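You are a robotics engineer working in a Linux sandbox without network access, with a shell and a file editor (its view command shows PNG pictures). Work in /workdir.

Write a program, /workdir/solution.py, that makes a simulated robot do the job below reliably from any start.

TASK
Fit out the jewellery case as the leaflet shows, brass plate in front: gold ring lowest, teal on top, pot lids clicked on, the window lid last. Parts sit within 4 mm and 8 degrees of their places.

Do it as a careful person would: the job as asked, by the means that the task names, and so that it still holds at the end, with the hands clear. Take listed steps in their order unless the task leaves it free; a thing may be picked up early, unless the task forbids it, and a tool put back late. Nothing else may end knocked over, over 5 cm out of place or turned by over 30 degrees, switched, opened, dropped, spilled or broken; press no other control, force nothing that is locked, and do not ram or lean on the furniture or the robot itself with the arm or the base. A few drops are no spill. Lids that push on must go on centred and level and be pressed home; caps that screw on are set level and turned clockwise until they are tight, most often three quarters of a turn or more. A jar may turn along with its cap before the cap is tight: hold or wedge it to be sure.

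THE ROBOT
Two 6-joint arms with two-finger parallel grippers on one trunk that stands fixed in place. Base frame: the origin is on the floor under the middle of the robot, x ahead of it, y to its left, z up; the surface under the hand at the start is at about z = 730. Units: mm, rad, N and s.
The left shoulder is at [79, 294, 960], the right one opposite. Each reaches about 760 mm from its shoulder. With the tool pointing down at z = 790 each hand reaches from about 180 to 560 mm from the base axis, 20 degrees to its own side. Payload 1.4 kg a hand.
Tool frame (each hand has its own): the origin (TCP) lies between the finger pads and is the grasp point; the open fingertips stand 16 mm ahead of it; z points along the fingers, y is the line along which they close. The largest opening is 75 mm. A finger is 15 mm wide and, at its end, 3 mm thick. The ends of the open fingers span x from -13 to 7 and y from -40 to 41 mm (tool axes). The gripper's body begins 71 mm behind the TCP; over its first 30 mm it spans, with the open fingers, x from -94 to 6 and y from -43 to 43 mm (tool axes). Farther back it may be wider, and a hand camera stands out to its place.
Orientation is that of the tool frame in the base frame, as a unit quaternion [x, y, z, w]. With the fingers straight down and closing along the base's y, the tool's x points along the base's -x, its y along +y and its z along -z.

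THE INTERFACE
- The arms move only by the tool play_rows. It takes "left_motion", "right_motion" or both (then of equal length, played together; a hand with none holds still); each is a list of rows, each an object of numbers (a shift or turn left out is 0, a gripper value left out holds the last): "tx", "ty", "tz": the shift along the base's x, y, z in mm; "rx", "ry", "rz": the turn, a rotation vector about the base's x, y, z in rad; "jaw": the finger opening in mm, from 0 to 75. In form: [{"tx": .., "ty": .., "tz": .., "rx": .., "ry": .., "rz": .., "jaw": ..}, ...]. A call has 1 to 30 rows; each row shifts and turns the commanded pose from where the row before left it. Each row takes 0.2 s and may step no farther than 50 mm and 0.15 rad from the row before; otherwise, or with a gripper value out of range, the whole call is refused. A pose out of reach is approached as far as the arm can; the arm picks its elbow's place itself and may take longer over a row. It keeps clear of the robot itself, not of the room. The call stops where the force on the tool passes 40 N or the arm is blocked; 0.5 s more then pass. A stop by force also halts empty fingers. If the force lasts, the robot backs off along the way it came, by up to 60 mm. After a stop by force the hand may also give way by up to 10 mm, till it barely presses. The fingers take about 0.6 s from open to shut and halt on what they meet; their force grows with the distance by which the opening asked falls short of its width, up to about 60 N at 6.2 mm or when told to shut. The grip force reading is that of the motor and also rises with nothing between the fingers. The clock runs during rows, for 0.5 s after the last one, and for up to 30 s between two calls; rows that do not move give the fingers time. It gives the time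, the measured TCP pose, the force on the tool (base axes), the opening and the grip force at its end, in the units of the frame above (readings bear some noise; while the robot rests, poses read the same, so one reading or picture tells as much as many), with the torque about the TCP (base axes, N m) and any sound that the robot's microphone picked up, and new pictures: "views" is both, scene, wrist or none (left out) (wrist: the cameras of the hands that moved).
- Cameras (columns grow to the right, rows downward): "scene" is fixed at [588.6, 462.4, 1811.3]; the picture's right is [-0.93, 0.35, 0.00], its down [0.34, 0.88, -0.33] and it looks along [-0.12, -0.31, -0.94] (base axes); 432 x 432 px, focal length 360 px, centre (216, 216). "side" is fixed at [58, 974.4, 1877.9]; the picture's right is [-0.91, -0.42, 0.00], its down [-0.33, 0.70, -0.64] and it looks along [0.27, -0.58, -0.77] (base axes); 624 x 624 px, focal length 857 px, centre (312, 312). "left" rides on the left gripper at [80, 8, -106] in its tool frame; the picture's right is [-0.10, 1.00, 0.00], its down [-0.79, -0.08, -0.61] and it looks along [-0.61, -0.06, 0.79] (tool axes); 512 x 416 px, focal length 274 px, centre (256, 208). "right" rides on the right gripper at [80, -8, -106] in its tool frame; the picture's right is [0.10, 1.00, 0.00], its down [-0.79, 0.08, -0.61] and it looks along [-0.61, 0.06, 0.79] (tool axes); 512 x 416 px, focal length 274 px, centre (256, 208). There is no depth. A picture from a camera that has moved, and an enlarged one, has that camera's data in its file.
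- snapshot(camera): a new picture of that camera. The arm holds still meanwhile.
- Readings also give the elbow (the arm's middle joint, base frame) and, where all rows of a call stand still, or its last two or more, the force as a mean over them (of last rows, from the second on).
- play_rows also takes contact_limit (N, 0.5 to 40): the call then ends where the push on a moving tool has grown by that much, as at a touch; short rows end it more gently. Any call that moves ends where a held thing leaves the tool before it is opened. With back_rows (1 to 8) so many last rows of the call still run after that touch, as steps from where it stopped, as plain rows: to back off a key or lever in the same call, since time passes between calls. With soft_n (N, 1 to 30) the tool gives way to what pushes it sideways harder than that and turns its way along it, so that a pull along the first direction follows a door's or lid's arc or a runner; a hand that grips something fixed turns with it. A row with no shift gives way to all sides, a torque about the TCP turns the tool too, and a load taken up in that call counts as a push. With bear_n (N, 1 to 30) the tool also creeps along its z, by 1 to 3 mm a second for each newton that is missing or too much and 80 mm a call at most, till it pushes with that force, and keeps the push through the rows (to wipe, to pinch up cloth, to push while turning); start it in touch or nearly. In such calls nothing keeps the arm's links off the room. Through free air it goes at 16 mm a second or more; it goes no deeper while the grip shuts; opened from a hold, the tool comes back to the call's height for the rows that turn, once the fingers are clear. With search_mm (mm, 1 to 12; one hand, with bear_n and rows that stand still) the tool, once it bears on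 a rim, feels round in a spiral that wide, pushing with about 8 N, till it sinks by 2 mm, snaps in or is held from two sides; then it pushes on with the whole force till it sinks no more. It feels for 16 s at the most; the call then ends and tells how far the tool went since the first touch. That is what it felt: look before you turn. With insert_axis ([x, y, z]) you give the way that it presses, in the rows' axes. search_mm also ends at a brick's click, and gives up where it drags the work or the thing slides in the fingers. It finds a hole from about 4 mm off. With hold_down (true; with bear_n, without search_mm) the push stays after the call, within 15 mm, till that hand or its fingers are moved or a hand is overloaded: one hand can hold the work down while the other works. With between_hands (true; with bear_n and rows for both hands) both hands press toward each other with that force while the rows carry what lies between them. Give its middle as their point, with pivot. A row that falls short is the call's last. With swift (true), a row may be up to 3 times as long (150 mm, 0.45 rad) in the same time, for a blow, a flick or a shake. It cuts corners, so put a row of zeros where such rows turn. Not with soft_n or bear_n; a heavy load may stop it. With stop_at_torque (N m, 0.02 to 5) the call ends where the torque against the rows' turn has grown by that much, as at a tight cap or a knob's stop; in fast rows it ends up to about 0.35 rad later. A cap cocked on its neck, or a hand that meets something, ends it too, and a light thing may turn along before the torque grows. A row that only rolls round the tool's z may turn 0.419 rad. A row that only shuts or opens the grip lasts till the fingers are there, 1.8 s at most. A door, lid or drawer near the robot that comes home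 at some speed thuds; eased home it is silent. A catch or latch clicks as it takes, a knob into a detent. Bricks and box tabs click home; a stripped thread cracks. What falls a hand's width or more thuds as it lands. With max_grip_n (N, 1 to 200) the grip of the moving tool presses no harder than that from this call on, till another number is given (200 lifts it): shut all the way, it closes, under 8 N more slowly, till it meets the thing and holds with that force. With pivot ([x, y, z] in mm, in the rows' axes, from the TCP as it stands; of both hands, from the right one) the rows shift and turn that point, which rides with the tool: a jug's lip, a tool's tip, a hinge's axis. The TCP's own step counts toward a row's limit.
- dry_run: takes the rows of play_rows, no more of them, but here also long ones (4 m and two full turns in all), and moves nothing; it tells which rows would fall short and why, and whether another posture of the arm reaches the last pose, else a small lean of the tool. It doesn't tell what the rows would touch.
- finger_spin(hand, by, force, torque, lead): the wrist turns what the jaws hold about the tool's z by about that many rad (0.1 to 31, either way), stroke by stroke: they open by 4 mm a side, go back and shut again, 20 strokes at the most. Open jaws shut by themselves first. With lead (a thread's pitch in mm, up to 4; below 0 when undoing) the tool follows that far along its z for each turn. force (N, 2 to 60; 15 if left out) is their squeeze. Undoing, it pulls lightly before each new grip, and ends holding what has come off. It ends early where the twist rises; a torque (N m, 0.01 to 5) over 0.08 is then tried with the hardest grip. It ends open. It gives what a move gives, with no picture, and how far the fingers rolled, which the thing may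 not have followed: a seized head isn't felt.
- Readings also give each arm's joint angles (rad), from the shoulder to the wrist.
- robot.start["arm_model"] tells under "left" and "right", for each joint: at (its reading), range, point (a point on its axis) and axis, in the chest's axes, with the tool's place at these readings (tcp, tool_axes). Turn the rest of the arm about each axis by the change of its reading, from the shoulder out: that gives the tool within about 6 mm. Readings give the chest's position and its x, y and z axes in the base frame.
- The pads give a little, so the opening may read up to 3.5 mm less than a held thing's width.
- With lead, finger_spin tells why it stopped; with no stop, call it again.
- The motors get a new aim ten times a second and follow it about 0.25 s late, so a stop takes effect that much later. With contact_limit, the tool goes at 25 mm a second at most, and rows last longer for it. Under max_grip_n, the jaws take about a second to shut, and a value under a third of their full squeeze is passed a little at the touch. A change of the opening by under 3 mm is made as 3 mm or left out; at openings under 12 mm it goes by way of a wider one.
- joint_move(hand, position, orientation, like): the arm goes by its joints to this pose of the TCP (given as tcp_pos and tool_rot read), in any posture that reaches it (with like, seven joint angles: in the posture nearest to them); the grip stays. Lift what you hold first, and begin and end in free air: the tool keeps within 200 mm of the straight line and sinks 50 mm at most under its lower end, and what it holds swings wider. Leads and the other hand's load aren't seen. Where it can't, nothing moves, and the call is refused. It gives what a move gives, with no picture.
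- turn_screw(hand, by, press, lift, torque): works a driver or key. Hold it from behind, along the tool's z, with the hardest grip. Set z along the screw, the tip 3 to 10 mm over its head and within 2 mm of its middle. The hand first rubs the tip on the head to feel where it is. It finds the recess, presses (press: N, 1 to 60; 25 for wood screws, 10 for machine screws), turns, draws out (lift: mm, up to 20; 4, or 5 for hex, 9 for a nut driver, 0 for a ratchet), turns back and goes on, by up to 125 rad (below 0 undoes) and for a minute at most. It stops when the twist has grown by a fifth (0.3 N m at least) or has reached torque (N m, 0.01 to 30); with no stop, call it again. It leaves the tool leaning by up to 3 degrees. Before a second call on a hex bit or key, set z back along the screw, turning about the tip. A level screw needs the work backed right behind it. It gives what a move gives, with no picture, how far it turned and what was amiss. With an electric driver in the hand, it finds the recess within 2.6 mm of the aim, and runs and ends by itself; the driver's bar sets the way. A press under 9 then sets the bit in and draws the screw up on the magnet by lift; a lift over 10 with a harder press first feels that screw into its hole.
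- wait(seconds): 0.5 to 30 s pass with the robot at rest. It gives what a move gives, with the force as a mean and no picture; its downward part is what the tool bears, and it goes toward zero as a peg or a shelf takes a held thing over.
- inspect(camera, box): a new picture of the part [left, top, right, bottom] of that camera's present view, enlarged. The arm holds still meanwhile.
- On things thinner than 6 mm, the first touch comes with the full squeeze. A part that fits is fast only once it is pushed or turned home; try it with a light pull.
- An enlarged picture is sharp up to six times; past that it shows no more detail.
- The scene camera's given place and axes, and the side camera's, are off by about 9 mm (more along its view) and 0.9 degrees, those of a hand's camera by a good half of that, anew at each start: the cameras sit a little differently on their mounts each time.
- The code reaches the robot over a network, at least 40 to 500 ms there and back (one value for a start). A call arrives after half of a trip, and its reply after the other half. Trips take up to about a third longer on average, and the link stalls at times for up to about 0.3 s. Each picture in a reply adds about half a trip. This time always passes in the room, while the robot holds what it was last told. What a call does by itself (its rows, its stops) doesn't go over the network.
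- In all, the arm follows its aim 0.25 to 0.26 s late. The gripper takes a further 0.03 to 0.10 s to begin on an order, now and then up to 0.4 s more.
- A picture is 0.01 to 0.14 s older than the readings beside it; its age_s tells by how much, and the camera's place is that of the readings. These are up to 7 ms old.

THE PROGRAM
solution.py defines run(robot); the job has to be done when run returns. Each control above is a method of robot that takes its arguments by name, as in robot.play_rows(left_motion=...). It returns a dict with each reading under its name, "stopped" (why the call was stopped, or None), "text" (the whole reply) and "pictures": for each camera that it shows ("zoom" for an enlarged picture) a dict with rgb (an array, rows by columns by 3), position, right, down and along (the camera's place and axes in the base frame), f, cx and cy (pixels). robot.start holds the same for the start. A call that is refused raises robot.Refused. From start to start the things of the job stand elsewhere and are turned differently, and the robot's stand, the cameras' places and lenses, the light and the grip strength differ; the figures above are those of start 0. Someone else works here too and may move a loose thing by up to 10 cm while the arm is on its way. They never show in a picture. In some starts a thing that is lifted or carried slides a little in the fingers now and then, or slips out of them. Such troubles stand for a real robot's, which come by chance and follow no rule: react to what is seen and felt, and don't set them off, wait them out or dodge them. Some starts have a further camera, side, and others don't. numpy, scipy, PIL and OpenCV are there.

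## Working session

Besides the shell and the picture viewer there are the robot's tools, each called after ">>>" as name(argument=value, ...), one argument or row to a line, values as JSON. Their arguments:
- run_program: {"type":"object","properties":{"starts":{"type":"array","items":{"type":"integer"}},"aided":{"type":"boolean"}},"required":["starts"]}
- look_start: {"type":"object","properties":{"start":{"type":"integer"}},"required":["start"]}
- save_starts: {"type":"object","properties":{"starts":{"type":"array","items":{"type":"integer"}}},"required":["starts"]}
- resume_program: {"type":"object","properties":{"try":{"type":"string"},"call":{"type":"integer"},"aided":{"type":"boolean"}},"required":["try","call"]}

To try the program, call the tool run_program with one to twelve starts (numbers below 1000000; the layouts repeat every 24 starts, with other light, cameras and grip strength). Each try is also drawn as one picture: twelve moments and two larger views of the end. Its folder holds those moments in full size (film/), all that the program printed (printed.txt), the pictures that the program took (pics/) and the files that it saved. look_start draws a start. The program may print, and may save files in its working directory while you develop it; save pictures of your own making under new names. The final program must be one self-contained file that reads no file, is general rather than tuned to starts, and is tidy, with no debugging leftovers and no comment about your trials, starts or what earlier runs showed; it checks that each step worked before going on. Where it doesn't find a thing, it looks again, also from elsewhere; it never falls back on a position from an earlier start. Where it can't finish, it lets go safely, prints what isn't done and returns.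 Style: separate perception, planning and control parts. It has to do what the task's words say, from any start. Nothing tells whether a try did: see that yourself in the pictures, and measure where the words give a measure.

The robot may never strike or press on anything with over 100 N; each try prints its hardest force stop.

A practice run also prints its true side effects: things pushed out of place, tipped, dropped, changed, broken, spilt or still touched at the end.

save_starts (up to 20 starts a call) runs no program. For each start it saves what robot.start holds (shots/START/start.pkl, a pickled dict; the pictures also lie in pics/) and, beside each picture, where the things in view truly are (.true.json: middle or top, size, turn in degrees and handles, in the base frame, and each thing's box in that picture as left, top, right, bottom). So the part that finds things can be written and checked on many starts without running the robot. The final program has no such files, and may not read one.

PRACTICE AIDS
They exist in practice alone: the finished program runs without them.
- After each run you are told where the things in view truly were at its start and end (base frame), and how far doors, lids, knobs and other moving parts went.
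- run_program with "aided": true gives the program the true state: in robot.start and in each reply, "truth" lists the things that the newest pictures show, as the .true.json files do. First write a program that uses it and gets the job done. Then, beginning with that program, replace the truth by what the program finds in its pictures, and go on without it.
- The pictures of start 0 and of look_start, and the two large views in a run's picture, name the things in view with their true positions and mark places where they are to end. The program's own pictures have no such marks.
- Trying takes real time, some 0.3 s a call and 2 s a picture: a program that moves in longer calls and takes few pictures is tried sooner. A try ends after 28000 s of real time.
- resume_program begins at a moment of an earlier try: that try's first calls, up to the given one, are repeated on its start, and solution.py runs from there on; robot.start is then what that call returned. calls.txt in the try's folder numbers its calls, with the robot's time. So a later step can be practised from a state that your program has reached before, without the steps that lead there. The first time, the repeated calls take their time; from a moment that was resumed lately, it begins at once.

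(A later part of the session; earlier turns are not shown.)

```bash
cd /workdir && cat src/20_arm.py src/22_calib.py src/30_view.py
```

```text
# ============================================================================ models of the arms

JOINTS = [0, 1, 3, 4, 5, 6]


def _spin(axis, angles):
    """Rotation matrices about one coordinate axis for an array of angles."""
    i, j = (axis + 1) % 3, (axis + 2) % 3
    out = np.zeros(np.shape(angles) + (3, 3))
    out[..., axis, axis] = 1
    out[..., i, i] = out[..., j, j] = np.cos(angles)
    out[..., j, i] = np.sin(angles)
    out[..., i, j] = -out[..., j, i]
    return out


class Kinematics:
    """A yaw joint, three pitch joints, a side joint and a roll joint, solved in closed form.

    Angles are counted right-handed from the pose with arm and tool pointing straight up.
    """

    ZERO = np.array([0, 0, 0, 0, np.pi / 2, 0])

    def __init__(self, start, side):
        model = start['arm_model'][side]
        points = np.array(model['point'])[JOINTS] + np.round(start['chest position'])
        axes = unit(np.array(model['axis'])[JOINTS])
        motion, at, along = np.eye(4), [], []
        for point, axis, angle in zip(points, axes, self.ZERO - np.array(model['at'])[JOINTS]):
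            at.append(apply(motion, point))
            along.append(motion[:3, :3] @ axis)
            motion = motion @ turn(axis * angle, point)
        tcp = apply(motion, model['tcp'] + np.round(start['chest position']))
        wrist = np.r_[at[5][:2], at[4][2]]
        self.signs = np.sign(np.sum(along * np.array([Z, Y, Y, Y, X, Z]), axis=1))
        self.limits = np.sort(self.angles(np.array(model['range']).T), axis=0)
        self.base = np.r_[at[0][:2], at[1][2]]
        self.links = np.diff([self.base, at[1], at[2], at[3], wrist, tcp], axis=0) * [1, 0, 1]
        self.straight = -np.arctan2(self.links[2, 0], self.links[2, 2])

    def angles(self, readings):
        return (np.asarray(readings)[..., JOINTS] - self.ZERO) * self.signs

    def chain(self, q):
        """The tool pose, a point on each joint axis, and the axes."""
        rotation, point, points, axes = np.eye(3), self.base, [], []
        for axis, angle, link in zip((2, 1, 1, 1, 0, 2), q, (0, 1, 2, 3, None, 4)):
            points.append(point)
            axes.append(rotation[:, axis])
            rotation = rotation @ _spin(axis, angle)
            if link is not None:
                point = point + rotation @ self.links[link]
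        return frame(rotation, point), np.array(points), np.array(axes)

    def pose(self, q):
        return self.chain(q)[0]

    def jacobian(self, q, point=None):
        pose, points, axes = self.chain(q)
        point = pose[:3, 3] if point is None else point
        return np.vstack([np.cross(axes, point - points).T, axes.T])

    def solve(self, poses):
        """Elbow-up joint angles for one pose or many, and how far they are from any limit."""
        rotation = poses[..., :3, :3]
        wrist = poses[..., :3, 3] - rotation @ self.links[4] - self.base
        heading = np.arctan2(wrist[..., 1], wrist[..., 0])
        local = _spin(2, -heading) @ rotation
        pitch = np.arctan2(local[..., 0, 2], local[..., 2, 2]) % (2 * np.pi)
        out = np.hypot(wrist[..., 0], wrist[..., 1]) - self.links[0, 0] - self.links[3, 2] * np.sin(pitch)
        up = wrist[..., 2] - self.links[3, 2] * np.cos(pitch)
        upper, fore = norm(self.links[1]), norm(self.links[2])
        cosine = (out ** 2 + up ** 2 - upper ** 2 - fore ** 2) / (2 * upper * fore)
        bend = np.arccos(np.clip(cosine, -1, 1))
        shoulder = np.arctan2(out, up) - np.arctan2(fore * np.sin(bend), upper + fore * np.cos(bend))
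        elbow = bend + self.straight
        q = np.stack([heading, shoulder, elbow, pitch - shoulder - elbow,
                      -np.arcsin(np.clip(local[..., 1, 2], -1, 1)),
                      np.arctan2(local[..., 1, 0], local[..., 1, 1])], -1)
        room = np.minimum(q - self.limits[0], self.limits[1] - q).min(-1)
        return q, np.minimum(room, np.where(cosine < 1, bend - 0.2, 0.8 - cosine))

    def weight_torques(self, q):
        """Roughly what the arm's own weight puts on each joint, in N m."""
        pose, points, axes = self.chain(q)
        masses = [(1.3, points[1:3].mean(0), 2), (1.0, points[2:4].mean(0), 3), (0.6, points[3:5].mean(0), 4),
                  (0.25, apply(pose, [-44, 0, -130]), 5), (0.7, apply(pose, [-40, 0, -80]), 6)]
        torques = np.zeros(6)
        for mass, centre, carriers in masses:
            lever = centre - points[:carriers]
            torques[:carriers] += 0.00981 * mass * (lever[:, 0] * axes[:carriers, 1] - lever[:, 1] * axes[:carriers, 0])
        return torques

    def motor_angles(self, reply, side):
        """The joint readings, sharpened by the finer readings of the tool and the elbow."""
        q = self.angles(reply[f'{side}_joint angles'])
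        tool = frame(Rotation.from_quat(reply[f'{side}_tool_rot']).as_matrix(), reply[f'{side}_tcp_pos'])
        pose, points, _ = self.chain(q)
        rows = np.vstack([self.jacobian(q), self.jacobian(q, points[2])[:3] * [1, 1, 0, 0, 0, 0], np.eye(6)])
        misses = np.r_[difference(tool, pose), reply[f'{side}_elbow'] - points[2], np.zeros(6)]
        noise = np.repeat([0.12, 0.0009, 0.15, 0.0006], [3, 3, 3, 6])
        return q + np.linalg.lstsq(rows / noise[:, None], misses / noise, rcond=None)[0]


MAT = 736.0
Sighting = namedtuple('Sighting', 'motor slack camera information')


class Calibration:
    """Where an arm's links and camera truly are, given what its motors read.

    Each joint has an offset, gives under the arm's weight, and has play; the camera sits a
    little off its place. All of these are fitted to sightings of the case and of the fingers.
    """

    MEAN = np.array([[0] * 6, [0, 1.5e-3, 1.5e-3, 4e-3, 4e-3, 0], [3.2e-3, 1.5e-3, 1e-3, 1e-3, 3e-3, 1.7e-3], [0] * 6])
    SPREAD = np.array([[0.02, 0.02, 0.02, 0.05, 0.05, 0.05], [1e-6, 1e-3, 1.5e-3, 8e-3, 8e-3, 1e-6], [1e-3] * 6,
                       [4, 4, 4, 0.006, 0.006, 0.006]])

    def __init__(self, kinematics, start, side):
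        picture = start['pictures'][side]
        axes = Rotation.from_matrix(np.array([picture['right'], picture['down'], picture['along']]).T)
        self.kinematics = kinematics
        self.nominal = inverse(kinematics.pose(kinematics.motor_angles(start, side))) @ frame(axes.as_matrix(), picture['position'])
        self.case_sightings, self.finger_sightings = [], []
        self.adopt(np.zeros(self.MEAN.size))

    def adopt(self, deviations):
        self.deviations = deviations
        self.offset, self.flex, self.play, seat = self.MEAN + self.SPREAD * deviations.reshape(self.MEAN.shape)
        self.mount = nudged(self.nominal, seat)

    def bias(self, q):
        return self.offset + self.flex * self.kinematics.weight_torques(q)

    def links(self, motor, slack):
        """The links' angles; slack tells, from -1 to 1, where in its play each motor stands."""
        return motor + self.bias(motor) - self.play * slack

    def misses(self, case):
        """How far each sighting is from what this calibration predicts, in standard deviations."""
        out = []
        for sighting in self.case_sightings:
            camera = self.kinematics.pose(self.links(sighting.motor, sighting.slack)) @ self.mount
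            out.append(sighting.information @ difference(inverse(case) @ camera @ inverse(sighting.camera), np.eye(4)))
        for sighting in self.finger_sightings:
            out.append(sighting.information @ difference(self.mount @ inverse(sighting.camera), np.eye(4)))
        return np.array(out).reshape(-1, 6)


def sighting_of(hand, view, fit, sigmas):
    """The camera's pose in the frame of a fitted shape, weighted for the fit and for further noise."""
    axes = np.kron(np.eye(2), fit.pose[:3, :3])
    spread = np.linalg.inv(axes.T @ fit.information @ axes + belief([30] * 3 + [0.2] * 3)) + np.diag(np.square(sigmas))
    weight = np.linalg.cholesky(np.linalg.inv(spread)).T
    return Sighting(hand.motor, hand.slack, inverse(fit.pose) @ view.camera, weight)


def calibrate(calibrations, case):
    """Fit the arms' calibrations and the level case's pose to all sightings; gives that pose."""
    def unpack(x):
        for calibration, deviations in zip(calibrations, x[4:].reshape(len(calibrations), -1)):
            calibration.adopt(deviations)
        return standing(*x[:3], x[3] / 100)

    def residuals(x):
        pose = unpack(x)
        misses = np.vstack([calibration.misses(pose) for calibration in calibrations])
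        softened = misses / (1 + np.sum(misses ** 2, axis=1, keepdims=True) / 60) ** 0.25
        return np.r_[softened.ravel(), x[4:], (x[2] - MAT) / 2]

    guess = np.r_[case[:3, 3], 100 * yaw_of(case), np.ravel([calibration.deviations for calibration in calibrations])]
    return unpack(least_squares(residuals, guess, max_nfev=8, ftol=1e-4).x)


class Friction:
    """How far each motor's aim must lead it for the joint to move; learnt from every free move."""

    # Per joint: lead in the direction of travel, steady sag, and the growth of both with the load.
    MEAN = np.array([[5, 0, 0, 0], [25, -4, 2, -1], [17, 0, 0, 0], [21, -2, 0, 0], [16, 0, 0, 0], [15, 0, 0, 0]]) / 1e3
    SPREAD = np.array([[2, 1.5, 0.1, 0.1], [5, 6, 1.2, 1.2], [4, 5, 0.1, 0.1], [4, 3, 5, 5], [4, 2, 0.1, 0.1], [3, 2, 0.1, 0.1]]) / 1e3
    NOISE = np.array([2, 4, 5, 4, 2, 2.5]) / 1e3
    USUAL_LOAD = np.array([0, 10, 5.3, 0.3, 0, 0])

    def __init__(self, kinematics):
        self.kinematics = kinematics
        self.terms = self.MEAN.copy()
        self.spread = np.array([np.diag(row ** 2) for row in self.SPREAD])

    def _features(self, q, direction):
        load = self.kinematics.weight_torques(q) - self.USUAL_LOAD
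        return np.c_[direction, np.ones(6), direction * load, load]

    def lead(self, q, direction):
        return np.sum(self.terms * self._features(q, direction), axis=1)

    def learn(self, q, direction, lead):
        for joint, features in enumerate(self._features(q, direction)):
            if direction[joint]:
                gain = self.spread[joint] @ features
                variance = features @ gain + self.NOISE[joint] ** 2
                surprise = np.clip(lead[joint] - features @ self.terms[joint], *(2 * np.sqrt(variance) * np.array([-1, 1])))
                self.terms[joint] += gain * surprise / variance
                self.spread[joint] += np.diag(self.SPREAD[joint] ** 2) / 300 - np.outer(gain, gain) / variance


# ============================================================================ perception

Outline = namedtuple('Outline', 'points pixels normals index')
Fit = namedtuple('Fit', 'pose support count information')

OPPONENT = np.array([[0.33, 0.34, 0.33], [0.8, -0.8, 0], [0.35, 0.35, -0.7]], np.float32)


def _edge_weight(contrast):
    return contrast ** 2 / (contrast ** 2 + 0.05 ** 2)


class View:
    """One picture, the pose of its camera, and the hand that is in its foreground."""

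    def __init__(self, picture, camera, hand):
        self.rgb, self.camera, self.hand = picture['rgb'], camera, hand
        self.focal, self.centre = picture['f'], np.array([picture['cx'], picture['cy']]) - 0.5
        self.size = np.array(self.rgb.shape[1::-1])
        self.channels = self.rgb.astype(np.float32) @ OPPONENT.T
        self._edge_maps = {}

    def project(self, points):
        local = apply(inverse(self.camera), points)
        return self.focal * local[..., :2] / np.maximum(local[..., 2:], 1.0) + self.centre

    def sees(self, points, others=(), border=5):
        """Which points are in the picture and not hidden by the hand or other bodies."""
        pixels = self.project(points)
        seen = ((pixels > border) & (pixels < self.size - border - 1)).all(-1)
        for body in [*others, *filter(None, [self.hand])]:
            seen[seen] = ~body.hides(points[seen], self.camera[:3, 3])
        return seen

    def outline(self, shape, pose, others=(), spacing=4.0):
        """Evenly spread points on the edges that a shape would show at a pose."""
        spine, along, radius = apply(pose, shape.ridges[:, :3]), shape.ridges[:, 3:6] @ pose[:3, :3].T, shape.ridges[:, 6:]
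        index = np.r_[np.arange(len(spine)), np.flatnonzero(radius)]
        sign = np.where(np.arange(len(index)) < len(spine), 1, -1)[:, None]
        spine, along, radius = spine[index], along[index], radius[index]
        sight = self.camera[:3, 3] - spine
        across = np.cross(sight, along)
        sine = np.minimum(radius / (norm(across, axis=1, keepdims=True) + 1e-9), 1)
        points = spine + radius * (sign * unit(across) * np.sqrt(1 - sine ** 2) + np.cross(along, unit(across)) * sine)
        pixels = self.project(points)
        heading = unit(self.project(points + 0.1 * along) - pixels)
        cells = pixels // spacing @ [4, 4000] + np.arctan2(heading[:, 1], heading[:, 0]) % np.pi // 0.8
        keep = np.flatnonzero(norm(across, axis=1) > 0.2 * norm(sight, axis=1))
        keep = keep[self.sees(points[keep], [Body(shape, pose), *others])]
        keep = keep[np.unique(cells[keep], return_index=True)[1]]
        return Outline(points[keep], pixels[keep], heading[keep, ::-1] * [-1, 1], index[keep])

    def edges_near(self, pixels, normals, reach):
        """The four clearest edges on a line through each pixel: their offsets and weights."""
        steps = np.arange(-reach - 3, reach + 3.01, 0.5)
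        profile = 0
        for aside in (-1.5, 0, 1.5):
            at = (pixels + aside * normals[:, ::-1] * [-1, 1])[:, None] + steps[:, None] * normals[:, None]
            profile += cv2.remap(self.channels, at.astype(np.float32), None, cv2.INTER_CUBIC,
                                 borderMode=cv2.BORDER_REPLICATE) / 3
        slope = 2 * norm(gaussian_filter1d(profile, 1.2, axis=1, order=1), axis=2)
        contrast = slope / (gaussian_filter1d(profile[..., 0], 3, axis=1) + 25)
        peaks = np.zeros(slope.shape, bool)
        peaks[:, 5:-5] = (slope[:, 5:-5] >= slope[:, 4:-6]) & (slope[:, 5:-5] > slope[:, 6:-4])
        contrast *= peaks & (contrast > 0.015)
        row, best = np.arange(len(slope))[:, None], np.argsort(-contrast, axis=1)[:, :4].clip(1, len(steps) - 2)
        before, top, after = (slope[row, best + k] for k in (-1, 0, 1))
        fraction = ((before - after) / np.minimum(before - 2 * top + after, -1e-6)).clip(-1, 1)
        return steps[best] + fraction / 4, _edge_weight(contrast[row, best])

    def sensitivity(self, points, normals, pivot):
        """How far outline points move along their normals when the body is nudged about a pivot."""
        local = apply(inverse(self.camera), points)
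        depth = local[:, 2:]
        pull = np.c_[normals, -np.sum(normals * local[:, :2], axis=1, keepdims=True) / depth] * self.focal / depth
        pull = pull @ self.camera[:3, :3].T
        return np.c_[pull, np.cross(points - pivot, pull)]

    def edge_maps(self, blur):
        """For eight directions, how clearly an edge faces that way at each pixel."""
        if blur not in self._edge_maps:
            smooth = cv2.GaussianBlur(self.channels, (0, 0), blur)
            dx, dy = cv2.Sobel(smooth, -1, 1, 0) / 8, cv2.Sobel(smooth, -1, 0, 1) / 8
            slopes = np.array([norm(dx * np.cos(a) + dy * np.sin(a), axis=2) for a in np.arange(8) * np.pi / 8])
            clear = np.tanh((slopes - np.roll(slopes, 4, axis=0)) * blur / (smooth[..., 0] + 25) / 0.07)
            clear[:, [0, -1]] = clear[:, :, [0, -1]] = 0
            self._edge_maps[blur] = np.maximum(clear, -0.3).astype(np.float32)
        return self._edge_maps[blur]

    def match(self, outline, offsets, blur):
        """How well the outline lies on edges when it is shifted by each of the offsets."""
        points = apply(inverse(self.camera), outline.points).astype(np.float32)
        moves = (offsets @ self.camera[:3, :3]).astype(np.float32)
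        scale = np.float32(self.focal) / np.maximum(points[:, 2] + moves[:, 2:], 1)
        column, row = (np.clip((points[:, k] + moves[:, k, None]) * scale + np.float32(self.centre[k] + 0.5),
                               0, int(self.size[k] - 1)).astype(np.int32) for k in (0, 1))
        direction = (np.arctan2(outline.normals[:, 1], outline.normals[:, 0]) * 8 / np.pi).round().astype(int) % 8
        return self.edge_maps(blur)[direction, row, column].sum(1)


def belief(sigmas, pose=np.eye(4)):
    """The information matrix of a pose that is known to within sigmas along and about the axes of a frame."""
    axes = np.kron(np.eye(2), pose[:3, :3])
    return axes @ np.diag(np.array(sigmas, float) ** -2) @ axes.T


def refine(view, shape, pose, prior, others=(), expected=None, reaches=(7, 4, 3, 2.5)):
    """Pull a shape's outline onto the edges in a picture, held toward the expected pose by a prior."""
    expected = pose if expected is None else expected
    for reach in reaches:
        outline = view.outline(shape, pose, others)
        if len(outline.points) < 8:
            return Fit(pose, 0.0, 0, np.zeros((6, 6)))
        offsets, weights = view.edges_near(outline.pixels, outline.normals, reach)
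        rows = view.sensitivity(outline.points, outline.normals, pose[:3, 3])
        sigma, step, back = reach / 2 - 0.55, np.zeros(6), difference(expected, pose)
        for _ in range(8):
            agreement = weights * np.exp(-0.5 * ((offsets - (rows @ step)[:, None]) / sigma) ** 2)
            share = agreement / (agreement.sum(1, keepdims=True) + 0.15)
            information = rows.T @ (rows * share.sum(1, keepdims=True)) / (2 * sigma) ** 2
            step = np.linalg.solve(information + prior, rows.T @ (share * offsets).sum(1) / (2 * sigma) ** 2 + prior @ back)
        pose = nudged(pose, step)
    return Fit(pose, agreement.max(1).mean(), len(rows), information)


def sweep(view, shape, poses, offsets, others=(), blur=1.5, keep=5):
    """The best few distinct combinations of the given poses and offsets, with their scores."""
    found = []
    for pose in poses:
        outline = view.outline(shape, pose, others, spacing=5.0)
        scores = view.match(outline, offsets, blur) / (len(outline.points) + 12)
        apart = 3 * blur * norm(pose[:3, 3] - view.camera[:3, 3]) / view.focal
        for _ in range(keep):
            best = scores.argmax()
            found.append((scores[best], shift(offsets[best]) @ pose))
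            scores[norm(offsets - offsets[best], axis=1) < apart] = -1
    return sorted(found, key=lambda item: -item[0])[:keep]
```

```bash
cd /workdir && cat src/40_survey.py src/50_plan.py src/60_hand.py dev/lib.py dev/t1.py
```

```text
def find_fingers(view, hand):
    """The fit of the open fingers in the hand's own picture."""
    shape, tool = Gripper(hand.gap).edges(), hand.pose
    bare = View(hand.picture, view.camera, None)
    offsets = grid(span(9, 1), span(9, 1), span(12, 3)) @ view.camera[:3, :3].T
    scores = bare.match(bare.outline(shape, tool), offsets, 1.5)
    prior = belief([5, 5, 5, 0.008, 0.008, 0.008])
    return refine(bare, shape, shift(offsets[scores.argmax()]) @ tool, prior, expected=tool)


def find_case(view, guess, reach, swing):
    """The fit of the empty case near a guess, in a picture whose camera may be some degrees off."""
    tile = min(reach, 60)
    poses = [shift([x, y, 0]) @ guess @ turn(Z * yaw)
             for x, y in grid(*[span(reach, 2 * tile)] * 2) for yaw in span(swing, 0.05)]
    found = sweep(view, CASE, poses, grid(span(tile, 3), span(tile, 3), [0]), blur=2.5, keep=6)
    prior = belief([40, 40, 25, 0.1, 0.1, 0.1])
    fits = [refine(view, CASE, pose, prior, reaches=(12, 9, 6, 4, 3, 2.5)) for _, pose in found]
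    return max(fits, key=lambda fit: fit.support * fit.count / (fit.count + 60))


# ============================================================================ planning

DOWN = frame(np.diag([-1.0, 1.0, -1.0]))


def tool_axes(yaw, lean, side=0.0):
    """The tool pointing down, tipped outward toward the direction yaw, and then sideways."""
    return turn(Z * yaw) @ turn(-Y * lean) @ turn(X * side) @ DOWN


def aimed_at(hand, axes, point, distance, above=0.33):
    """The tool pose with these axes at which the camera sees a point clear of the fingers."""
    camera = axes @ hand.calibration.mount
    return shift(point - apply(camera, distance * unit(np.array([0, -above, 1])))) @ axes


def bearing(hand, point):
    way = point - hand.kinematics.base
    return np.arctan2(way[1], way[0])


def calibration_tour(hand, case, count):
    """Postures that differ as much as they can and all show the case from safely above and in front."""
    centre, skin = apply(case, [0, 0, 30]), Gripper(75).skin()
    options = []
    for yaw, lean, side, distance in grid(span(1.5, 0.5), [-0.15, 0.1, 0.35, 0.6], span(0.4, 0.4), [230, 300, 380]):
        pose = aimed_at(hand, tool_axes(yaw + bearing(hand, centre), lean, side), centre, distance)
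        q, room = hand.kinematics.solve(pose)
        body = apply(inverse(case) @ pose, skin)
        if room > 0.15 and body[:, 2].min() > 125 and body[:, 0].max() < 100 and pose[0, 3] > 200:
            options.append(q)
    options, chosen = np.array(options), [hand.q]
    scale = np.array([1, 1.5, 1.2, 1.2, 2, 0.6])
    while len(chosen) <= count:
        apart = norm((options[:, None] - chosen) * scale, axis=2).min(1)
        chosen.append(options[apart.argmax()])
    tour, rest = chosen[:1], chosen[1:]
    while rest:
        tour.append(rest.pop(int(np.argmin(np.abs(np.array(rest) - tour[-1]).max(1)))))
    return tour[1:]


# ============================================================================ control

class Hand:
    """One arm with its gripper and camera. It is steered joint by joint, ahead of each joint's friction."""

    ROW_KEYS = ('tx', 'ty', 'tz', 'rx', 'ry', 'rz')

    def __init__(self, robot, side):
        self.robot, self.side = robot, side
        self.kinematics = Kinematics(robot.start, side)
        self.calibration = Calibration(self.kinematics, robot.start, side)
        self.friction = Friction(self.kinematics)
        self.motor = self.aim = self.kinematics.motor_angles(robot.start, side)
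        self.slack = np.zeros(6)
        self.reply, self.picture = robot.start, robot.start['pictures'][side]

    @property
    def q(self):
        return self.calibration.links(self.motor, self.slack)

    @property
    def pose(self):
        return self.kinematics.pose(self.q)

    @property
    def gap(self):
        return self.reply[f'{self.side}_finger_gap']

    def view(self):
        """What the hand's camera sees now."""
        if self.picture is None:
            self.picture = self.robot.snapshot(camera=self.side)['pictures'][self.side]
        return View(self.picture, self.pose @ self.calibration.mount, Body(Gripper(self.gap), self.pose))

    def aim_for(self, q, direction):
        """The motor aims that bring the links to q, moving in the given directions (0: stay)."""
        motor = q - self.calibration.bias(q - self.calibration.offset) + self.calibration.play * direction
        return motor + self.friction.lead(q, direction)

    def play(self, aims, direction=np.zeros(6), jaw=None, look=False, **options):
        """Send one row for each set of motor aims, and take in the readings."""
        rows, pose = [], self.kinematics.pose(self.aim)
        for aim in aims:
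            goal = self.kinematics.pose(aim)
            step, pose = difference(goal, pose), goal
            parts = int(max(norm(step[:3]) / 49, norm(step[3:]) / 0.148)) + 1
            rows += [dict(zip(self.ROW_KEYS, (step / parts).tolist())) for _ in range(parts)]
        if jaw is not None:
            rows[0]['jaw'] = float(np.clip(jaw, 0, 75))
        for first in range(0, len(rows), 30):
            shown = {'views': 'wrist'} if look and first + 30 >= len(rows) else {}
            self.reply = self.robot.play_rows(**{f'{self.side}_motion': rows[first:first + 30]}, **shown, **options)
            if self.reply['stopped']:
                break
        motor = self.kinematics.motor_angles(self.reply, self.side)
        drifted = np.clip(self.slack + (motor - self.motor) / np.maximum(self.calibration.play, 5e-4), -1, 1)
        self.motor, self.aim, self.slack = motor, aims[-1], np.where(direction, direction, drifted)
        self.picture = (self.reply.get('pictures') or {}).get(self.side)
        if self.reply['stopped']:
            raise Trouble(f'the {self.side} arm was stopped: {self.reply["stopped"]}')

    def follow(self, path, speed=32.0, free=True, **options):
        """Move along a list of joint angles at about so many mm a row, easing in at the end."""
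        path = np.array([self.q, *path])
        poses = [self.kinematics.pose(q) for q in path]
        steps = np.array([difference(b, a) for a, b in itertools.pairwise(poses)])
        lengths = np.r_[0, np.cumsum(np.max([norm(steps[:, :3], axis=1), 280 * norm(steps[:, 3:], axis=1),
                                             200 * np.abs(np.diff(path, axis=0)).max(1)], axis=0) + 1e-6)]
        left, stride = [0.0], min(speed, 3.0)
        while left[-1] + 1.3 * stride < lengths[-1]:
            left.append(left[-1] + stride)
            stride = min(speed, stride * 1.9)
        rows = np.array([np.interp(lengths[-1] - np.array(left[::-1]), lengths, column) for column in path.T]).T
        aims, direction, mark, run = [], np.zeros(6), path[0], np.zeros(6)
        for q in rows:
            moved = np.abs(q - mark) > 0.002
            heading = np.where(moved, np.sign(q - mark), direction)
            run = np.where(heading == direction, run, 0) + np.abs(q - mark) * moved
            direction, mark = heading, np.where(moved, q, mark)
            aims.append(self.aim_for(q, direction))
        self.play(aims + aims[-1:], direction * (run > 0.006), **options)
        if free:
            self.friction.learn(self.q, direction * (run > 0.015), self.aim - self.motor)

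    def line(self, goal, start=None):
        """Joint angles along the straight way of the tool to a pose."""
        start = self.pose if start is None else start
        step = difference(goal, start)
        count = int(max(norm(step[:3]) / 8, norm(step[3:]) / 0.05)) + 1
        return self.kinematics.solve(np.array([nudged(start, step * (k + 1) / count) for k in range(count)]))[0]

    def swing(self, q, **options):
        """Move by the joints, the shortest way."""
        self.follow(np.linspace(self.q, q, 12)[1:], **options)

    def set_jaw(self, opening, **options):
        self.play([self.aim], jaw=opening, **options)

    def trim(self, goal, point, tolerance, tries=4):
        """Bring a point that rides with the tool to where it is at the goal, with as few joints as will do.

        The tolerance is for the shift of that point and for the turn, in base axes. The light wrist
        joints make finer steps than the arm, so they are preferred.
        """
        local, last = apply(inverse(self.pose), point), np.zeros(6)
        for attempt in range(tries + 1):
            q, pose = self.q, self.pose
            error = np.r_[apply(goal, local) - apply(pose, local), difference(goal, pose)[3:]] / tolerance
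            if np.abs(error).max() < 1 or attempt == tries:
                return np.abs(error).max() < 1
            rows = self.kinematics.jacobian(q, apply(pose, local)) / np.array(tolerance)[:, None]
            for joints in ([3, 4, 5], [1, 3, 4, 5], [0, 1, 3, 4, 5], [1, 2, 3, 4, 5], [0, 1, 2, 3, 4, 5]):
                step = np.zeros(6)
                step[joints] = np.linalg.lstsq(rows[:, joints], error, rcond=None)[0]
                if np.abs(error - rows @ step).max() < 0.75:
                    break
            step[np.abs(rows * step).max(0) < 0.3] = 0
            direction = np.sign(step)
            fresh = self.aim_for(q + step, direction * np.where(np.abs(step) < 0.008, 0.9, 1.0))
            aim = np.where((direction == last) & (direction != 0), self.aim + step, fresh)
            # The robot ignores very small steps, so the shoulder is rocked within its friction on the way.
            rock = np.eye(6)[1] * -0.012 * (direction[1] or 1)
            self.play([aim + rock, aim, aim])
            last = direction

import glob,pickle,sys,time,json
for _f in sorted(glob.glob('/workdir/src/*.py')): exec(compile(open(_f).read(),_f,'exec'))
np.set_printoptions(precision=2,suppress=True,linewidth=200)
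def draw(view,items,k=2,box=None):
    im=cv2.resize(np.ascontiguousarray(view.rgb[:,:,::-1]),None,fx=k,fy=k,interpolation=cv2.INTER_CUBIC)
    for o in items:
        for p in (o.pixels if hasattr(o,'pixels') else o): cv2.circle(im,tuple(int(round(((c+.5)*k-.5)*16)) for c in p),14,(0,255,255),-1,cv2.LINE_AA,4)
    if box is not None:
        b=(np.array(box)*k).astype(int).clip(0);im=im[b[1]:b[3],b[0]:b[2]]
    return im
def mont(ims,cols,f='/workdir/tmp/m.png',w=None):
    if w: ims=[cv2.resize(i,(w,max(1,i.shape[0]*w//i.shape[1])),interpolation=cv2.INTER_AREA if w<i.shape[1] else cv2.INTER_CUBIC) for i in ims]
    H=max(i.shape[0] for i in ims);W=max(i.shape[1] for i in ims)
    ims=[np.pad(i,((0,H-i.shape[0]+2),(0,W-i.shape[1]+2),(0,0))) for i in ims]
    while len(ims)%cols: ims.append(ims[0]*0)
    cv2.imwrite(f,np.vstack([np.hstack(ims[i:i+cols]) for i in range(0,len(ims),cols)]))
def label(im,t):
    im=np.ascontiguousarray(im);cv2.putText(im,t,(3,14),0,.5,(0,0,0),3);cv2.putText(im,t,(3,14),0,.5,(255,255,255),1);return im
def bundle(make,x0,xsig,groups,iters=4,reach=3,log=print):
    """groups: list of dict(views=[(view,arg,others)],pose,expected,prior); make(x,arg)->Shape"""
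    x=np.array(x0,float);n=len(x);xsig=np.array(xsig,float)
    for it in range(iters):
        rc=reach[it] if np.ndim(reach) else reach
        H=np.diag(xsig**-2);b=H@(np.array(x0)-x);parts=[];res=[]
        for g in groups:
            A=[];T=[];W=[]
            for v,arg,others in g['views']:
                o=v.outline(make(x,arg),g['pose'],others)
                if len(o.points)<5: continue
                off,w=v.edges_near(o.pixels,o.normals,rc);sg=rc/2-.55
                ag=w*np.exp(-.5*(off/sg)**2);sh=ag/(ag.sum(1,keepdims=True)+.15);ww=sh.sum(1);t=(sh*off).sum(1)/(ww+1e-9)
                Jp=v.sensitivity(o.points,o.normals,g['pose'][:3,3]);Jx=np.zeros((len(t),n))
                for k in range(n):
                    xx=x.copy();xx[k]+=1e-3;o2=v.outline(make(xx,arg),g['pose'],others)
                    d=o2.pixels[None]-o.pixels[:,None];j=norm(d,axis=2).argmin(1);d=d[np.arange(len(j)),j]
                    Jx[:,k]=np.where(norm(d,axis=1)<.05,(d*o.normals).sum(1)/1e-3,0)
                A.append(np.c_[Jx,Jp]);T.append(t);W.append(ww);res.append((t,ww))
            if not A: parts.append(None);continue
            A=np.vstack(A);T=np.concatenate(T);W=np.concatenate(W)/1.4**2
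            N=A.T@(A*W[:,None]);r=A.T@(W*T);N[n:,n:]+=g['prior'];r[n:]+=g['prior']@difference(g['expected'],g['pose'])
            Ci=np.linalg.inv(N[n:,n:]);H+=N[:n,:n]-N[:n,n:]@Ci@N[n:,:n];b+=r[:n]-N[:n,n:]@Ci@r[n:];parts.append((Ci,N[n:,:n],r[n:]))
        dx=np.linalg.solve(H,b);x+=dx
        for g,p in zip(groups,parts):
            if p: g['pose']=nudged(g['pose'],p[0]@(p[2]-p[1]@dx))
        t=np.concatenate([r[0] for r in res]);w=np.concatenate([r[1] for r in res])
        log(it,'rms',round(np.sqrt((w*t*t).sum()/w.sum()),3),'w',round(w.mean(),2),x)
    log('sd',np.sqrt(np.diag(np.linalg.inv(H))))
    return x

def run(robot):
    out=open('out.txt','w');t0=time.time()
    def P(*x): print(*x,file=out,flush=True)
    hands=[Hand(robot,s) for s in('left','right')];L,R=hands;cals=[h.calibration for h in hands]
    log=[]
    def park(h):
        sg=1 if h is L else -1
        h.swing(h.kinematics.solve(shift([250,sg*560,1000])@tool_axes(sg*.9,.1))[0])
    park(R)
    c=np.array([490,130,MAT+30])
    case=None
    for h in hands:
        if h is R: park(L);c=apply(case,[0,0,30])
        q,room=h.kinematics.solve(aimed_at(h,tool_axes(bearing(h,c),.15),c,420));P(room)
        for k in range(8):
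            if k==1: tour=calibration_tour(h,case,7)
            if k: q=tour[k-1]
            h.swing(q,jaw=(75,55,35)[k%3],look=True);err=(h.q-q)*1e3
            v=h.view();t1=time.time();ff=find_fingers(v,h)
            if ff.support>.5: h.calibration.finger_sightings.append(sighting_of(h,v,ff,[.3,.3,.3,.002,.002,.002]))
            if case is None:
                f=find_case(v,standing(490,130,MAT),180,.2);case=standing(*f.pose[:2,3],MAT,yaw_of(f.pose))
            else: f=find_case(v,case,45 if k<3 else 15,.1 if k<3 else 0)
            d=difference(f.pose,case)
            if f.support>.45: h.calibration.case_sightings.append(sighting_of(h,v,f,[.4,.4,.4,.0015,.0015,.0015]))
            t2=time.time();case=calibrate(cals,case)
            P(h.side,k,'err',err,'fing %.2f case %.2f %d'%(ff.support,f.support,f.count),d*[1,1,1,1e3,1e3,1e3],case[:3,3],'%.1f %.1f'%(t2-t1,time.time()-t2))
            log.append(('cal',h.side,h.picture,h.motor,h.slack,h.gap))
        cal=h.calibration;P(norm(cal.misses(case),axis=1));P(cal.offset*1e3,cal.flex*1e3,cal.play*1e3,difference(cal.mount,cal.nominal)*[1,1,1,1e3,1e3,1e3]);P(h.friction.terms.T*1e3)
    park(R);h=L;rng=np.random.default_rng(0)
    pr=belief([3,3,3,.02,.02,.02])
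    def seen(goal,tag):
        v=h.view();f=refine(v,CASE,case,pr);true=case@inverse(f.pose)@h.pose
        P(tag,'enc',difference(h.pose,goal)*[1,1,1,1e3,1e3,1e3],'vis',difference(true,goal)*[1,1,1,1e3,1e3,1e3],'%.2f %d'%(f.support,f.count));return true
    for k in range(6):
        goal=case@shift([rng.choice([-40,40]),rng.choice([-76,0,76]),75]);goal=shift(goal[:3,3])@tool_axes(bearing(h,goal[:3,3])*(k%2),.55)
        h.swing(h.kinematics.solve(shift(Z*60)@goal)[0],jaw=44);seen(shift(Z*60)@goal,'hover')
        h.follow(h.line(goal),speed=14);true=seen(goal,'down ')
        for it in range(2):
            g=goal@inverse(true)@h.pose;ta=h.reply['time']
            ok=h.trim(g,h.pose[:3,3],[.35,.35,2,.02,.02,.004]);true=seen(goal,'trim %d %.1f'%(ok,h.reply['time']-ta))
        g=shift(-Z*8)@h.pose;h.follow(h.line(g),speed=4);seen(shift(-Z*8)@goal,'sink ')
        h.follow(h.line(shift(Z*60)@goal))
    P(h.friction.terms.T*1e3);P(time.time()-t0,h.reply['time'])
    pickle.dump((robot.start,log,cals,case),open('log.pkl','wb')) if 0 else pickle.dump((robot.start,log,[c.deviations for c in cals],case),open('log.pkl','wb'))
```

```bash
cd /workdir && ls runs runs/013_start1 runs/013_start1/film && cat runs/013_start1/out.txt | cut -c1-220 && cat runs/013_start1/calls.txt | head -30 | cut -c1-200
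```

```text
runs:
003_start2
004_start8
005_start21
006_start5
007_start0
008_start0
008_start1
008_start2
009_start7
009_start8
010_start23
011_start0
011_start1
012_start0
013_start0
013_start1
013_start2

runs/013_start1:
calls.txt
film
film.png
log.pkl
out.txt
pics
printed.txt
solution.py

runs/013_start1/film:
00_0s.png
01_21s.png
02_35s.png
03_62s.png
04_73s.png
05_93s.png
06_106s.png
07_127s.png
08_143s.png
09_170s.png
10_190s.png
11_215s.png
-0.005806740458395687
left 0 err [-21.6 -26.0  55.8 -35.7  -1.1 -38.2] fing 0.83 case 0.86 495 [  0.0   0.0   1.8   6.0 -43.6   0.0] [ 529.5   24.7  735.5] 2.1 0.1
left 1 err [-23.4   6.4  24.3 -30.2 -16.1 -33.6] fing 0.82 case 0.81 576 [  4.3   0.4   1.0  10.3 -12.7  11.8] [ 534.0   24.2  735.4] 0.9 0.2
left 2 err [-15.7  18.5  -4.2   4.0   2.7 -25.4] fing 0.82 case 0.81 739 [-1.2 -2.1  0.8 -5.1 -0.9  1.1] [ 531.4   22.7  735.3] 0.8 0.2
left 3 err [-12.6 -12.9  38.2 -25.8  -5.2 -23.4] fing 0.86 case 0.81 555 [-0.1  0.2 -2.4 -1.4 -0.8  0.9] [ 530.0   22.6  735.1] 0.7 0.3
left 4 err [-16.7   4.0  11.1 -19.2 -11.1 -35.1] fing 0.92 case 0.83 655 [ 0.7  1.1  0.6  0.1  0.6 -1.9] [ 530.6   22.9  735.3] 0.8 0.4
left 5 err [-20.5  17.3  -8.8  -4.4  -9.1 -37.5] fing 0.85 case 0.86 478 [ 0.5  0.5  2.0  2.6  1.6  4.6] [ 530.0   22.9  735.3] 0.8 0.6
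left 6 err [-14.2  -7.6  37.6 -30.3  -2.8 -31.8] fing 0.85 case 0.85 771 [-1.0 -0.2 -0.5 -4.8  2.2 -1.6] [ 529.7   22.8  735.4] 0.8 0.6
left 7 err [ -8.6  20.5 -21.0  18.5   6.6 -29.4] fing 0.91 case 0.82 532 [ 1.7 -1.7  1.4 -3.2  4.0 -3.5] [ 531.2   21.8  735.2] 0.8 0.7
[ 2.8  1.3  2.5  3.4  2.1  2.6  1.9  3.5  0.5  0.3  2.1  0.7  0.4  0.6  0.3  1.1]
[ -0.0  -7.5  -5.8  47.7  28.9 -16.1] [ 0.0  1.4  2.3  4.0 -1.9 -0.0] [ 2.7  2.7 -0.2  0.2  2.5  1.6] [-2.8  1.2  3.0  1.9  0.6  2.3]
[[  5.8  31.8  16.6  21.8  20.5  17.2]
 [  6.9  -0.9 -13.6   5.4   4.7   8.8]
 [  0.0  -0.1  -0.0  -3.8  -0.0  -0.0]
 [  0.0  -1.8  -0.0   7.4  -0.0  -0.0]]
-0.5746498902428843
right 0 err [-885.5 -412.2  727.9 -288.1   -1.8  -12.6] fing 0.82 case 0.39 139 [ 41.3 -30.6   1.0  64.5 101.6 -57.2] [ 531.2   21.8  735.2] 0.3 0.7
right 1 err [-674.7 -386.3  201.9  284.7  474.2  267.3] fing 0.83 case 0.47 23 [ -51.8  -41.2   -0.5   30.6   43.5 -112.9] [ 529.1   18.5  735.2] 0.3 2.6
right 2 err [-1139.3   -56.0  -399.8   597.1  -316.9  1377.8] fing 0.81 case 0.49 25 [-29.3 -20.4   1.1 -22.7  22.7 -58.6] [ 543.5   43.8  734.9] 0.5 2.6
right 3 err [-642.0  198.9 -697.4  778.7  242.8  906.9] fing 0.80 case 0.29 114 [  6.8   7.4 -17.7  62.5  16.1  84.1] [ 542.6   42.1  735.0] 0.4 1.6
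right 4 err [-579.0 -190.1 -220.6  339.0  533.4 1825.2] fing 0.84 case 0.00 0 [-15.0 -15.0   0.0   0.0   0.0   0.0] [ 542.5   41.9  735.0] 0.2 1.1
right 5 err [-1384.6    85.9  -576.6   833.7  -653.7 -1002.5] fing 0.77 case 0.33 119 [ 36.9  -1.9  -6.8  72.1 -74.9  48.7] [ 542.5   41.8  735.0] 0.7 0.7
right 6 err [-1025.4  -227.2  -192.3   567.4   -10.2 -1420.3] fing 0.81 case 0.00 0 [-15.0 -15.0   0.0   0.0   0.0   0.0] [ 542.4   41.8  735.0] 0.2 1.0
right 7 err [-1513.3  -559.9   333.6   197.7  -819.2 -1299.4] fing 0.79 case 0.00 0 [-14.7 -10.9   1.6  -3.0  -3.7   4.0] [ 542.4   41.8  735.0] 0.2 0.7
[ 17.3   6.2   1.0   0.8   0.9   1.0   1.0   1.3   1.6   1.4]
[ -16.9  -38.5  -24.5  -71.5 -141.6   -1.5] [-0.0  0.6  0.8  3.4  4.2  0.0] [ 3.2  1.6  4.3  1.0  6.3  1.7] [-1.3 -4.2  4.7  1.2 -2.9 -8.9]
[[12.9 41.3 30.1 35.7 20.6 24.7]
 [ 3.6  0.8  1.8 -9.2 -3.4  2.3]
 [ 0.0  0.9 -0.0  2.2  0.0 -0.0]
 [ 0.0  0.6  0.0 -2.1  0.0 -0.0]]
hover enc [ -0.7  -3.3   1.3 -17.4 -11.0  15.8] vis [ -0.4  -4.5   2.7 -18.7 -14.9  17.1] 0.76 476
down  enc [-2.5 -1.9 -2.7 -5.4  1.0  7.3] vis [-1.9 -3.2 -0.7 -7.8 -6.4  8.2] 0.77 550
trim 0 5.9 enc [  0.5  -0.6  -0.6  -9.2 -15.9  -1.2] vis [  1.0  -1.7   1.4 -14.4 -26.8  -3.3] 0.79 532
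trim 0 6.0 enc [-1.3  1.0 -4.6  0.4 -2.7  2.3] vis [ -0.6  -0.5  -2.3  -5.8 -13.8  -0.5] 0.79 554
sink  enc [-2.9  1.3 -6.8 -0.0 -0.6  4.1] vis [ -2.2   0.2  -5.0  -3.0 -13.4   1.5] 0.79 561
hover enc [-17.5   8.6 -14.8   3.3  25.6  12.2] vis [-14.2   5.2 -14.7  37.6  50.0  26.8] 0.12 418
down  enc [-1.6 -0.5 -8.1 -9.3 -3.6 11.6] vis [ -1.0   0.2  -6.1 -28.4 -25.7   4.6] 0.43 486
trim 0 6.6 enc [-189.4  115.8  -11.0  -78.7 -143.9   11.7] vis [-192.8  118.1   -9.8 -115.7 -147.9   12.4] 0.16 284
trim 0 7.0 enc [-27.1  16.0 -27.3  23.9   0.1   9.6] vis [-27.8  17.5 -26.8   6.5  -4.3 -16.6] 0.13 706
sink  enc [-15.5   7.4  -2.0 -14.5 -58.5   8.8] vis [ -9.6   4.8  -4.0  -1.0 -22.5   5.3] 0.15 535
hover enc [ -3.1   0.5 -11.9   4.2  14.7  14.0] vis [ -1.4  -2.5 -13.9  31.1  -4.1  37.9] 0.18 734
down  enc [-1.4 -0.9 -4.2 -0.5  8.1 12.3] vis [-1.2 -3.5 -6.4 34.8 -0.6 25.9] 0.19 497
trim 0 5.9 enc [ -0.7   1.3   1.1 -39.5   5.2  -1.6] vis [ 1.4 -2.7 -1.3 -0.8 13.0 -8.6] 0.16 547
trim 0 6.0 enc [ -6.4   6.7  -7.6 -18.6  10.6   6.7] vis [-5.1  3.6 -9.3 17.3  7.9 40.4] 0.20 517
sink  enc [ -7.4   7.5 -13.2 -12.7  17.9   7.2] vis [ -9.8   7.0 -12.5   0.7  14.4  13.6] 0.20 502
hover enc [-5.4 -3.9 -9.8  4.0 21.2  2.0] vis [ -6.1  -5.6 -10.0  27.3  14.9 -16.4] 0.16 562
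down  enc [-3.0 -3.6 -3.9 -0.3 12.5  2.9] vis [-1.0 -3.9 -4.8  2.1 18.4 -3.2] 0.14 659
trim 0 6.0 enc [ -2.5   0.0  -0.3   1.7 -11.4  16.0] vis [ -0.4  -3.3  -1.0  30.6 -15.2  25.5] 0.15 636
trim 0 5.8 enc [ -1.4   3.7  -0.4 -16.9   8.0 -12.1] vis [ -0.6   1.3  -0.6  20.7  12.4 -15.5] 0.16 654
sink  enc [ -2.2   4.3  -5.6 -11.4  16.1 -11.7] vis [-1.8  0.1 -6.2 31.5 19.2  2.9] 0.13 638
hover enc [-3.6 -3.7 -4.1 -0.5  7.3 10.4] vis [ -5.6  -6.0  -5.7  16.2 -34.2  19.3] 0.21 731
down  enc [-2.8 -3.3 -2.8 -5.8  9.8  2.3] vis [-2.4 -1.6 -1.9 -2.5 -5.3 17.9] 0.23 511
trim 0 6.0 enc [  2.0  -1.7  -1.0   4.8  -8.7 -10.8] vis [  1.6  -1.6  -0.4  25.1 -34.5 -14.8] 0.22 514
trim 0 5.8 enc [  0.7  -1.1  -0.4 -39.1  24.2  16.9] vis [  0.1  -0.1   0.7 -33.3   8.4  31.4] 0.23 577
sink  enc [ -1.5  -0.6  -3.8 -36.0  33.3  18.0] vis [ -2.1   0.5  -3.5 -34.1  14.7  30.5] 0.22 506
hover enc [-5.2 -2.5 -1.7 -6.2  7.0  3.3] vis [ -3.3   0.2  -5.5 -17.4  -7.7   1.4] 0.27 501
down  enc [-4.8 -2.2 -3.1 -3.9  6.5  3.2] vis [-4.4  0.3  0.1  8.3 -1.0 21.1] 0.19 575
trim 0 5.9 enc [  1.1  -3.4  -2.2 -23.5  -4.6 -10.4] vis [  1.4  -0.8  -0.8 -14.3 -16.3  -0.8] 0.18 539
trim 1 4.4 enc [ -0.0  -2.8  -3.0 -20.7  -0.3  -9.6] vis [  2.6  -0.8  -1.6 -16.2 -14.4  -8.8] 0.19 534
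sink  enc [  2.0  -3.9   3.9 -24.3 -10.8 -10.5] vis [ -3.6  -1.4   8.6 -14.9 -46.4  -0.9] 0.18 562
[[  5.7  29.0  19.3  19.5  19.3  18.9]
 [  8.1   2.6 -22.1  11.8   3.7  12.8]
 [  0.0   1.2   0.0   3.3  -0.0   0.0]
 [  0.0   1.0  -0.0  15.1  -0.0   0.0]]
271.4190261363983 215.2
1 3.7 s play_rows
2 6.0 s play_rows
3 12.2 s play_rows
4 16.6 s play_rows
5 20.7 s play_rows
6 25.8 s play_rows
7 30.1 s play_rows
8 34.9 s play_rows
9 39.8 s play_rows
10 47.6 s play_rows
11 50.0 s play_rows
12 52.6 s play_rows
13 56.5 s play_rows
14 57.6 s play_rows
15 62.3 s play_rows
16 64.2 s play_rows
17 67.8 s play_rows
18 69.2 s play_rows
19 71.3 s play_rows
20 73.2 s play_rows
21 75.7 s play_rows
22 77.7 s play_rows
23 78.8 s play_rows
24 80.8 s play_rows
25 87.0 s play_rows
26 87.3 s snapshot
27 89.6 s play_rows
28 89.9 s snapshot
29 91.4 s play_rows
30 92.7 s play_rows
```

View /workdir/start0/pics/000_side.png

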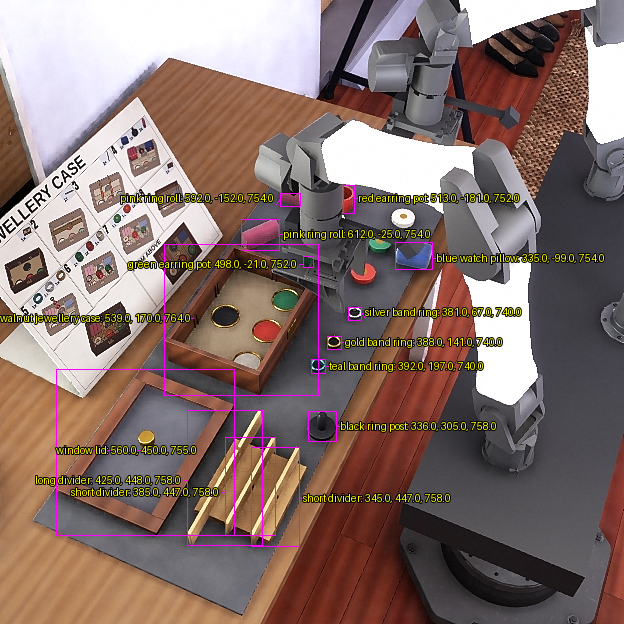

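```bash
cd /workdir && ls -la exp runs/012_start0 runs/011_start0 runs/009_start7 | head -90; grep -l "K=" exp/* | head; grep -h "K *=" exp/*.py | cut -c1-200 | head -20
```

```text
exp:
total 64
drwxr-xr-x  2 agent agent 4096 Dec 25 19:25 .
drwxr-xr-x 11 agent agent 4096 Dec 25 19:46 ..
-rw-r--r--  1 agent agent 1064 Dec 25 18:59 e1.py
-rw-r--r--  1 agent agent  879 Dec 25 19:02 e2.py
-rw-r--r--  1 agent agent 2242 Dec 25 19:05 e3.py
-rw-r--r--  1 agent agent 2982 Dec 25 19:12 e4.py
-rw-r--r--  1 agent agent 1155 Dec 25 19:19 e5.py
-rw-r--r--  1 agent agent  864 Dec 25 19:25 e6.py
-rw-r--r--  1 agent agent 7126 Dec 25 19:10 fit0.py
-rw-r--r--  1 agent agent 1545 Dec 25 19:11 fit1.py
-rw-r--r--  1 agent agent 1966 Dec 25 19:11 fit2.py
-rw-r--r--  1 agent agent  771 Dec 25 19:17 g1.py
-rw-r--r--  1 agent agent 1064 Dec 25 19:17 g2.py
-rw-r--r--  1 agent agent 3788 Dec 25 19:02 kin.py
-rw-r--r--  1 agent agent 1144 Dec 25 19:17 rect.py

runs/009_start7:
total 105948
drwxr-xr-x  4 agent agent     4096 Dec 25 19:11 .
drwxr-xr-x 19 agent agent     4096 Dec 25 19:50 ..
-rw-r--r--  1 agent agent     1166 Jan  1  1970 calls.txt
drwxr-xr-x  2 agent agent     4096 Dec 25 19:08 film
-rw-r--r--  1 agent agent  1417638 Jan  1  1970 film.png
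-rw-r--r--  1 agent agent 30066140 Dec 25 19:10 fit.pkl
-rw-r--r--  1 agent agent  4679715 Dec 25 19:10 fit.png
-rw-r--r--  1 agent agent 30067147 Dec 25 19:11 fit2.pkl
-rw-r--r--  1 agent agent 42207725 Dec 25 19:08 log.pkl
drwxr-xr-x  2 agent agent     4096 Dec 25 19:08 pics
-rw-r--r--  1 agent agent       19 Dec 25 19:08 printed.txt
-rw-r--r--  1 agent agent     6030 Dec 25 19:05 solution.py
-rw-r--r--  1 agent agent     2113 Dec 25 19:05 truth.pkl

runs/011_start0:
total 4496
drwxr-xr-x  4 agent agent    4096 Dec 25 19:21 .
drwxr-xr-x 19 agent agent    4096 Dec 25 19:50 ..
-rw-r--r--  1 agent agent    1133 Jan  1  1970 calls.txt
drwxr-xr-x  2 agent agent    4096 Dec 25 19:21 film
-rw-r--r--  1 agent agent 1419341 Jan  1  1970 film.png
-rw-r--r--  1 agent agent 3144767 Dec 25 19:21 log.pkl
-rw-r--r--  1 agent agent    2648 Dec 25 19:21 out.txt
drwxr-xr-x  2 agent agent    4096 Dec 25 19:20 pics
-rw-r--r--  1 agent agent      19 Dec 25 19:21 printed.txt
-rw-r--r--  1 agent agent    4943 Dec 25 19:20 solution.py

runs/012_start0:
total 4864
drwxr-xr-x  4 agent agent    4096 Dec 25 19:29 .
drwxr-xr-x 19 agent agent    4096 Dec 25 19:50 ..
-rw-r--r--  1 agent agent    4588 Jan  1  1970 calls.txt
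drwxr-xr-x  2 agent agent    4096 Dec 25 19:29 film
-rw-r--r--  1 agent agent 1441685 Jan  1  1970 film.png
-rw-r--r--  1 agent agent 3477856 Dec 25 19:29 log.pkl
-rw-r--r--  1 agent agent   18762 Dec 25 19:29 out.txt
drwxr-xr-x  2 agent agent    4096 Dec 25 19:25 pics
-rw-r--r--  1 agent agent      18 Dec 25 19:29 printed.txt
-rw-r--r--  1 agent agent    4652 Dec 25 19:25 solution.py
exp/fit0.py
def cands(t,D,S,K=4):
```

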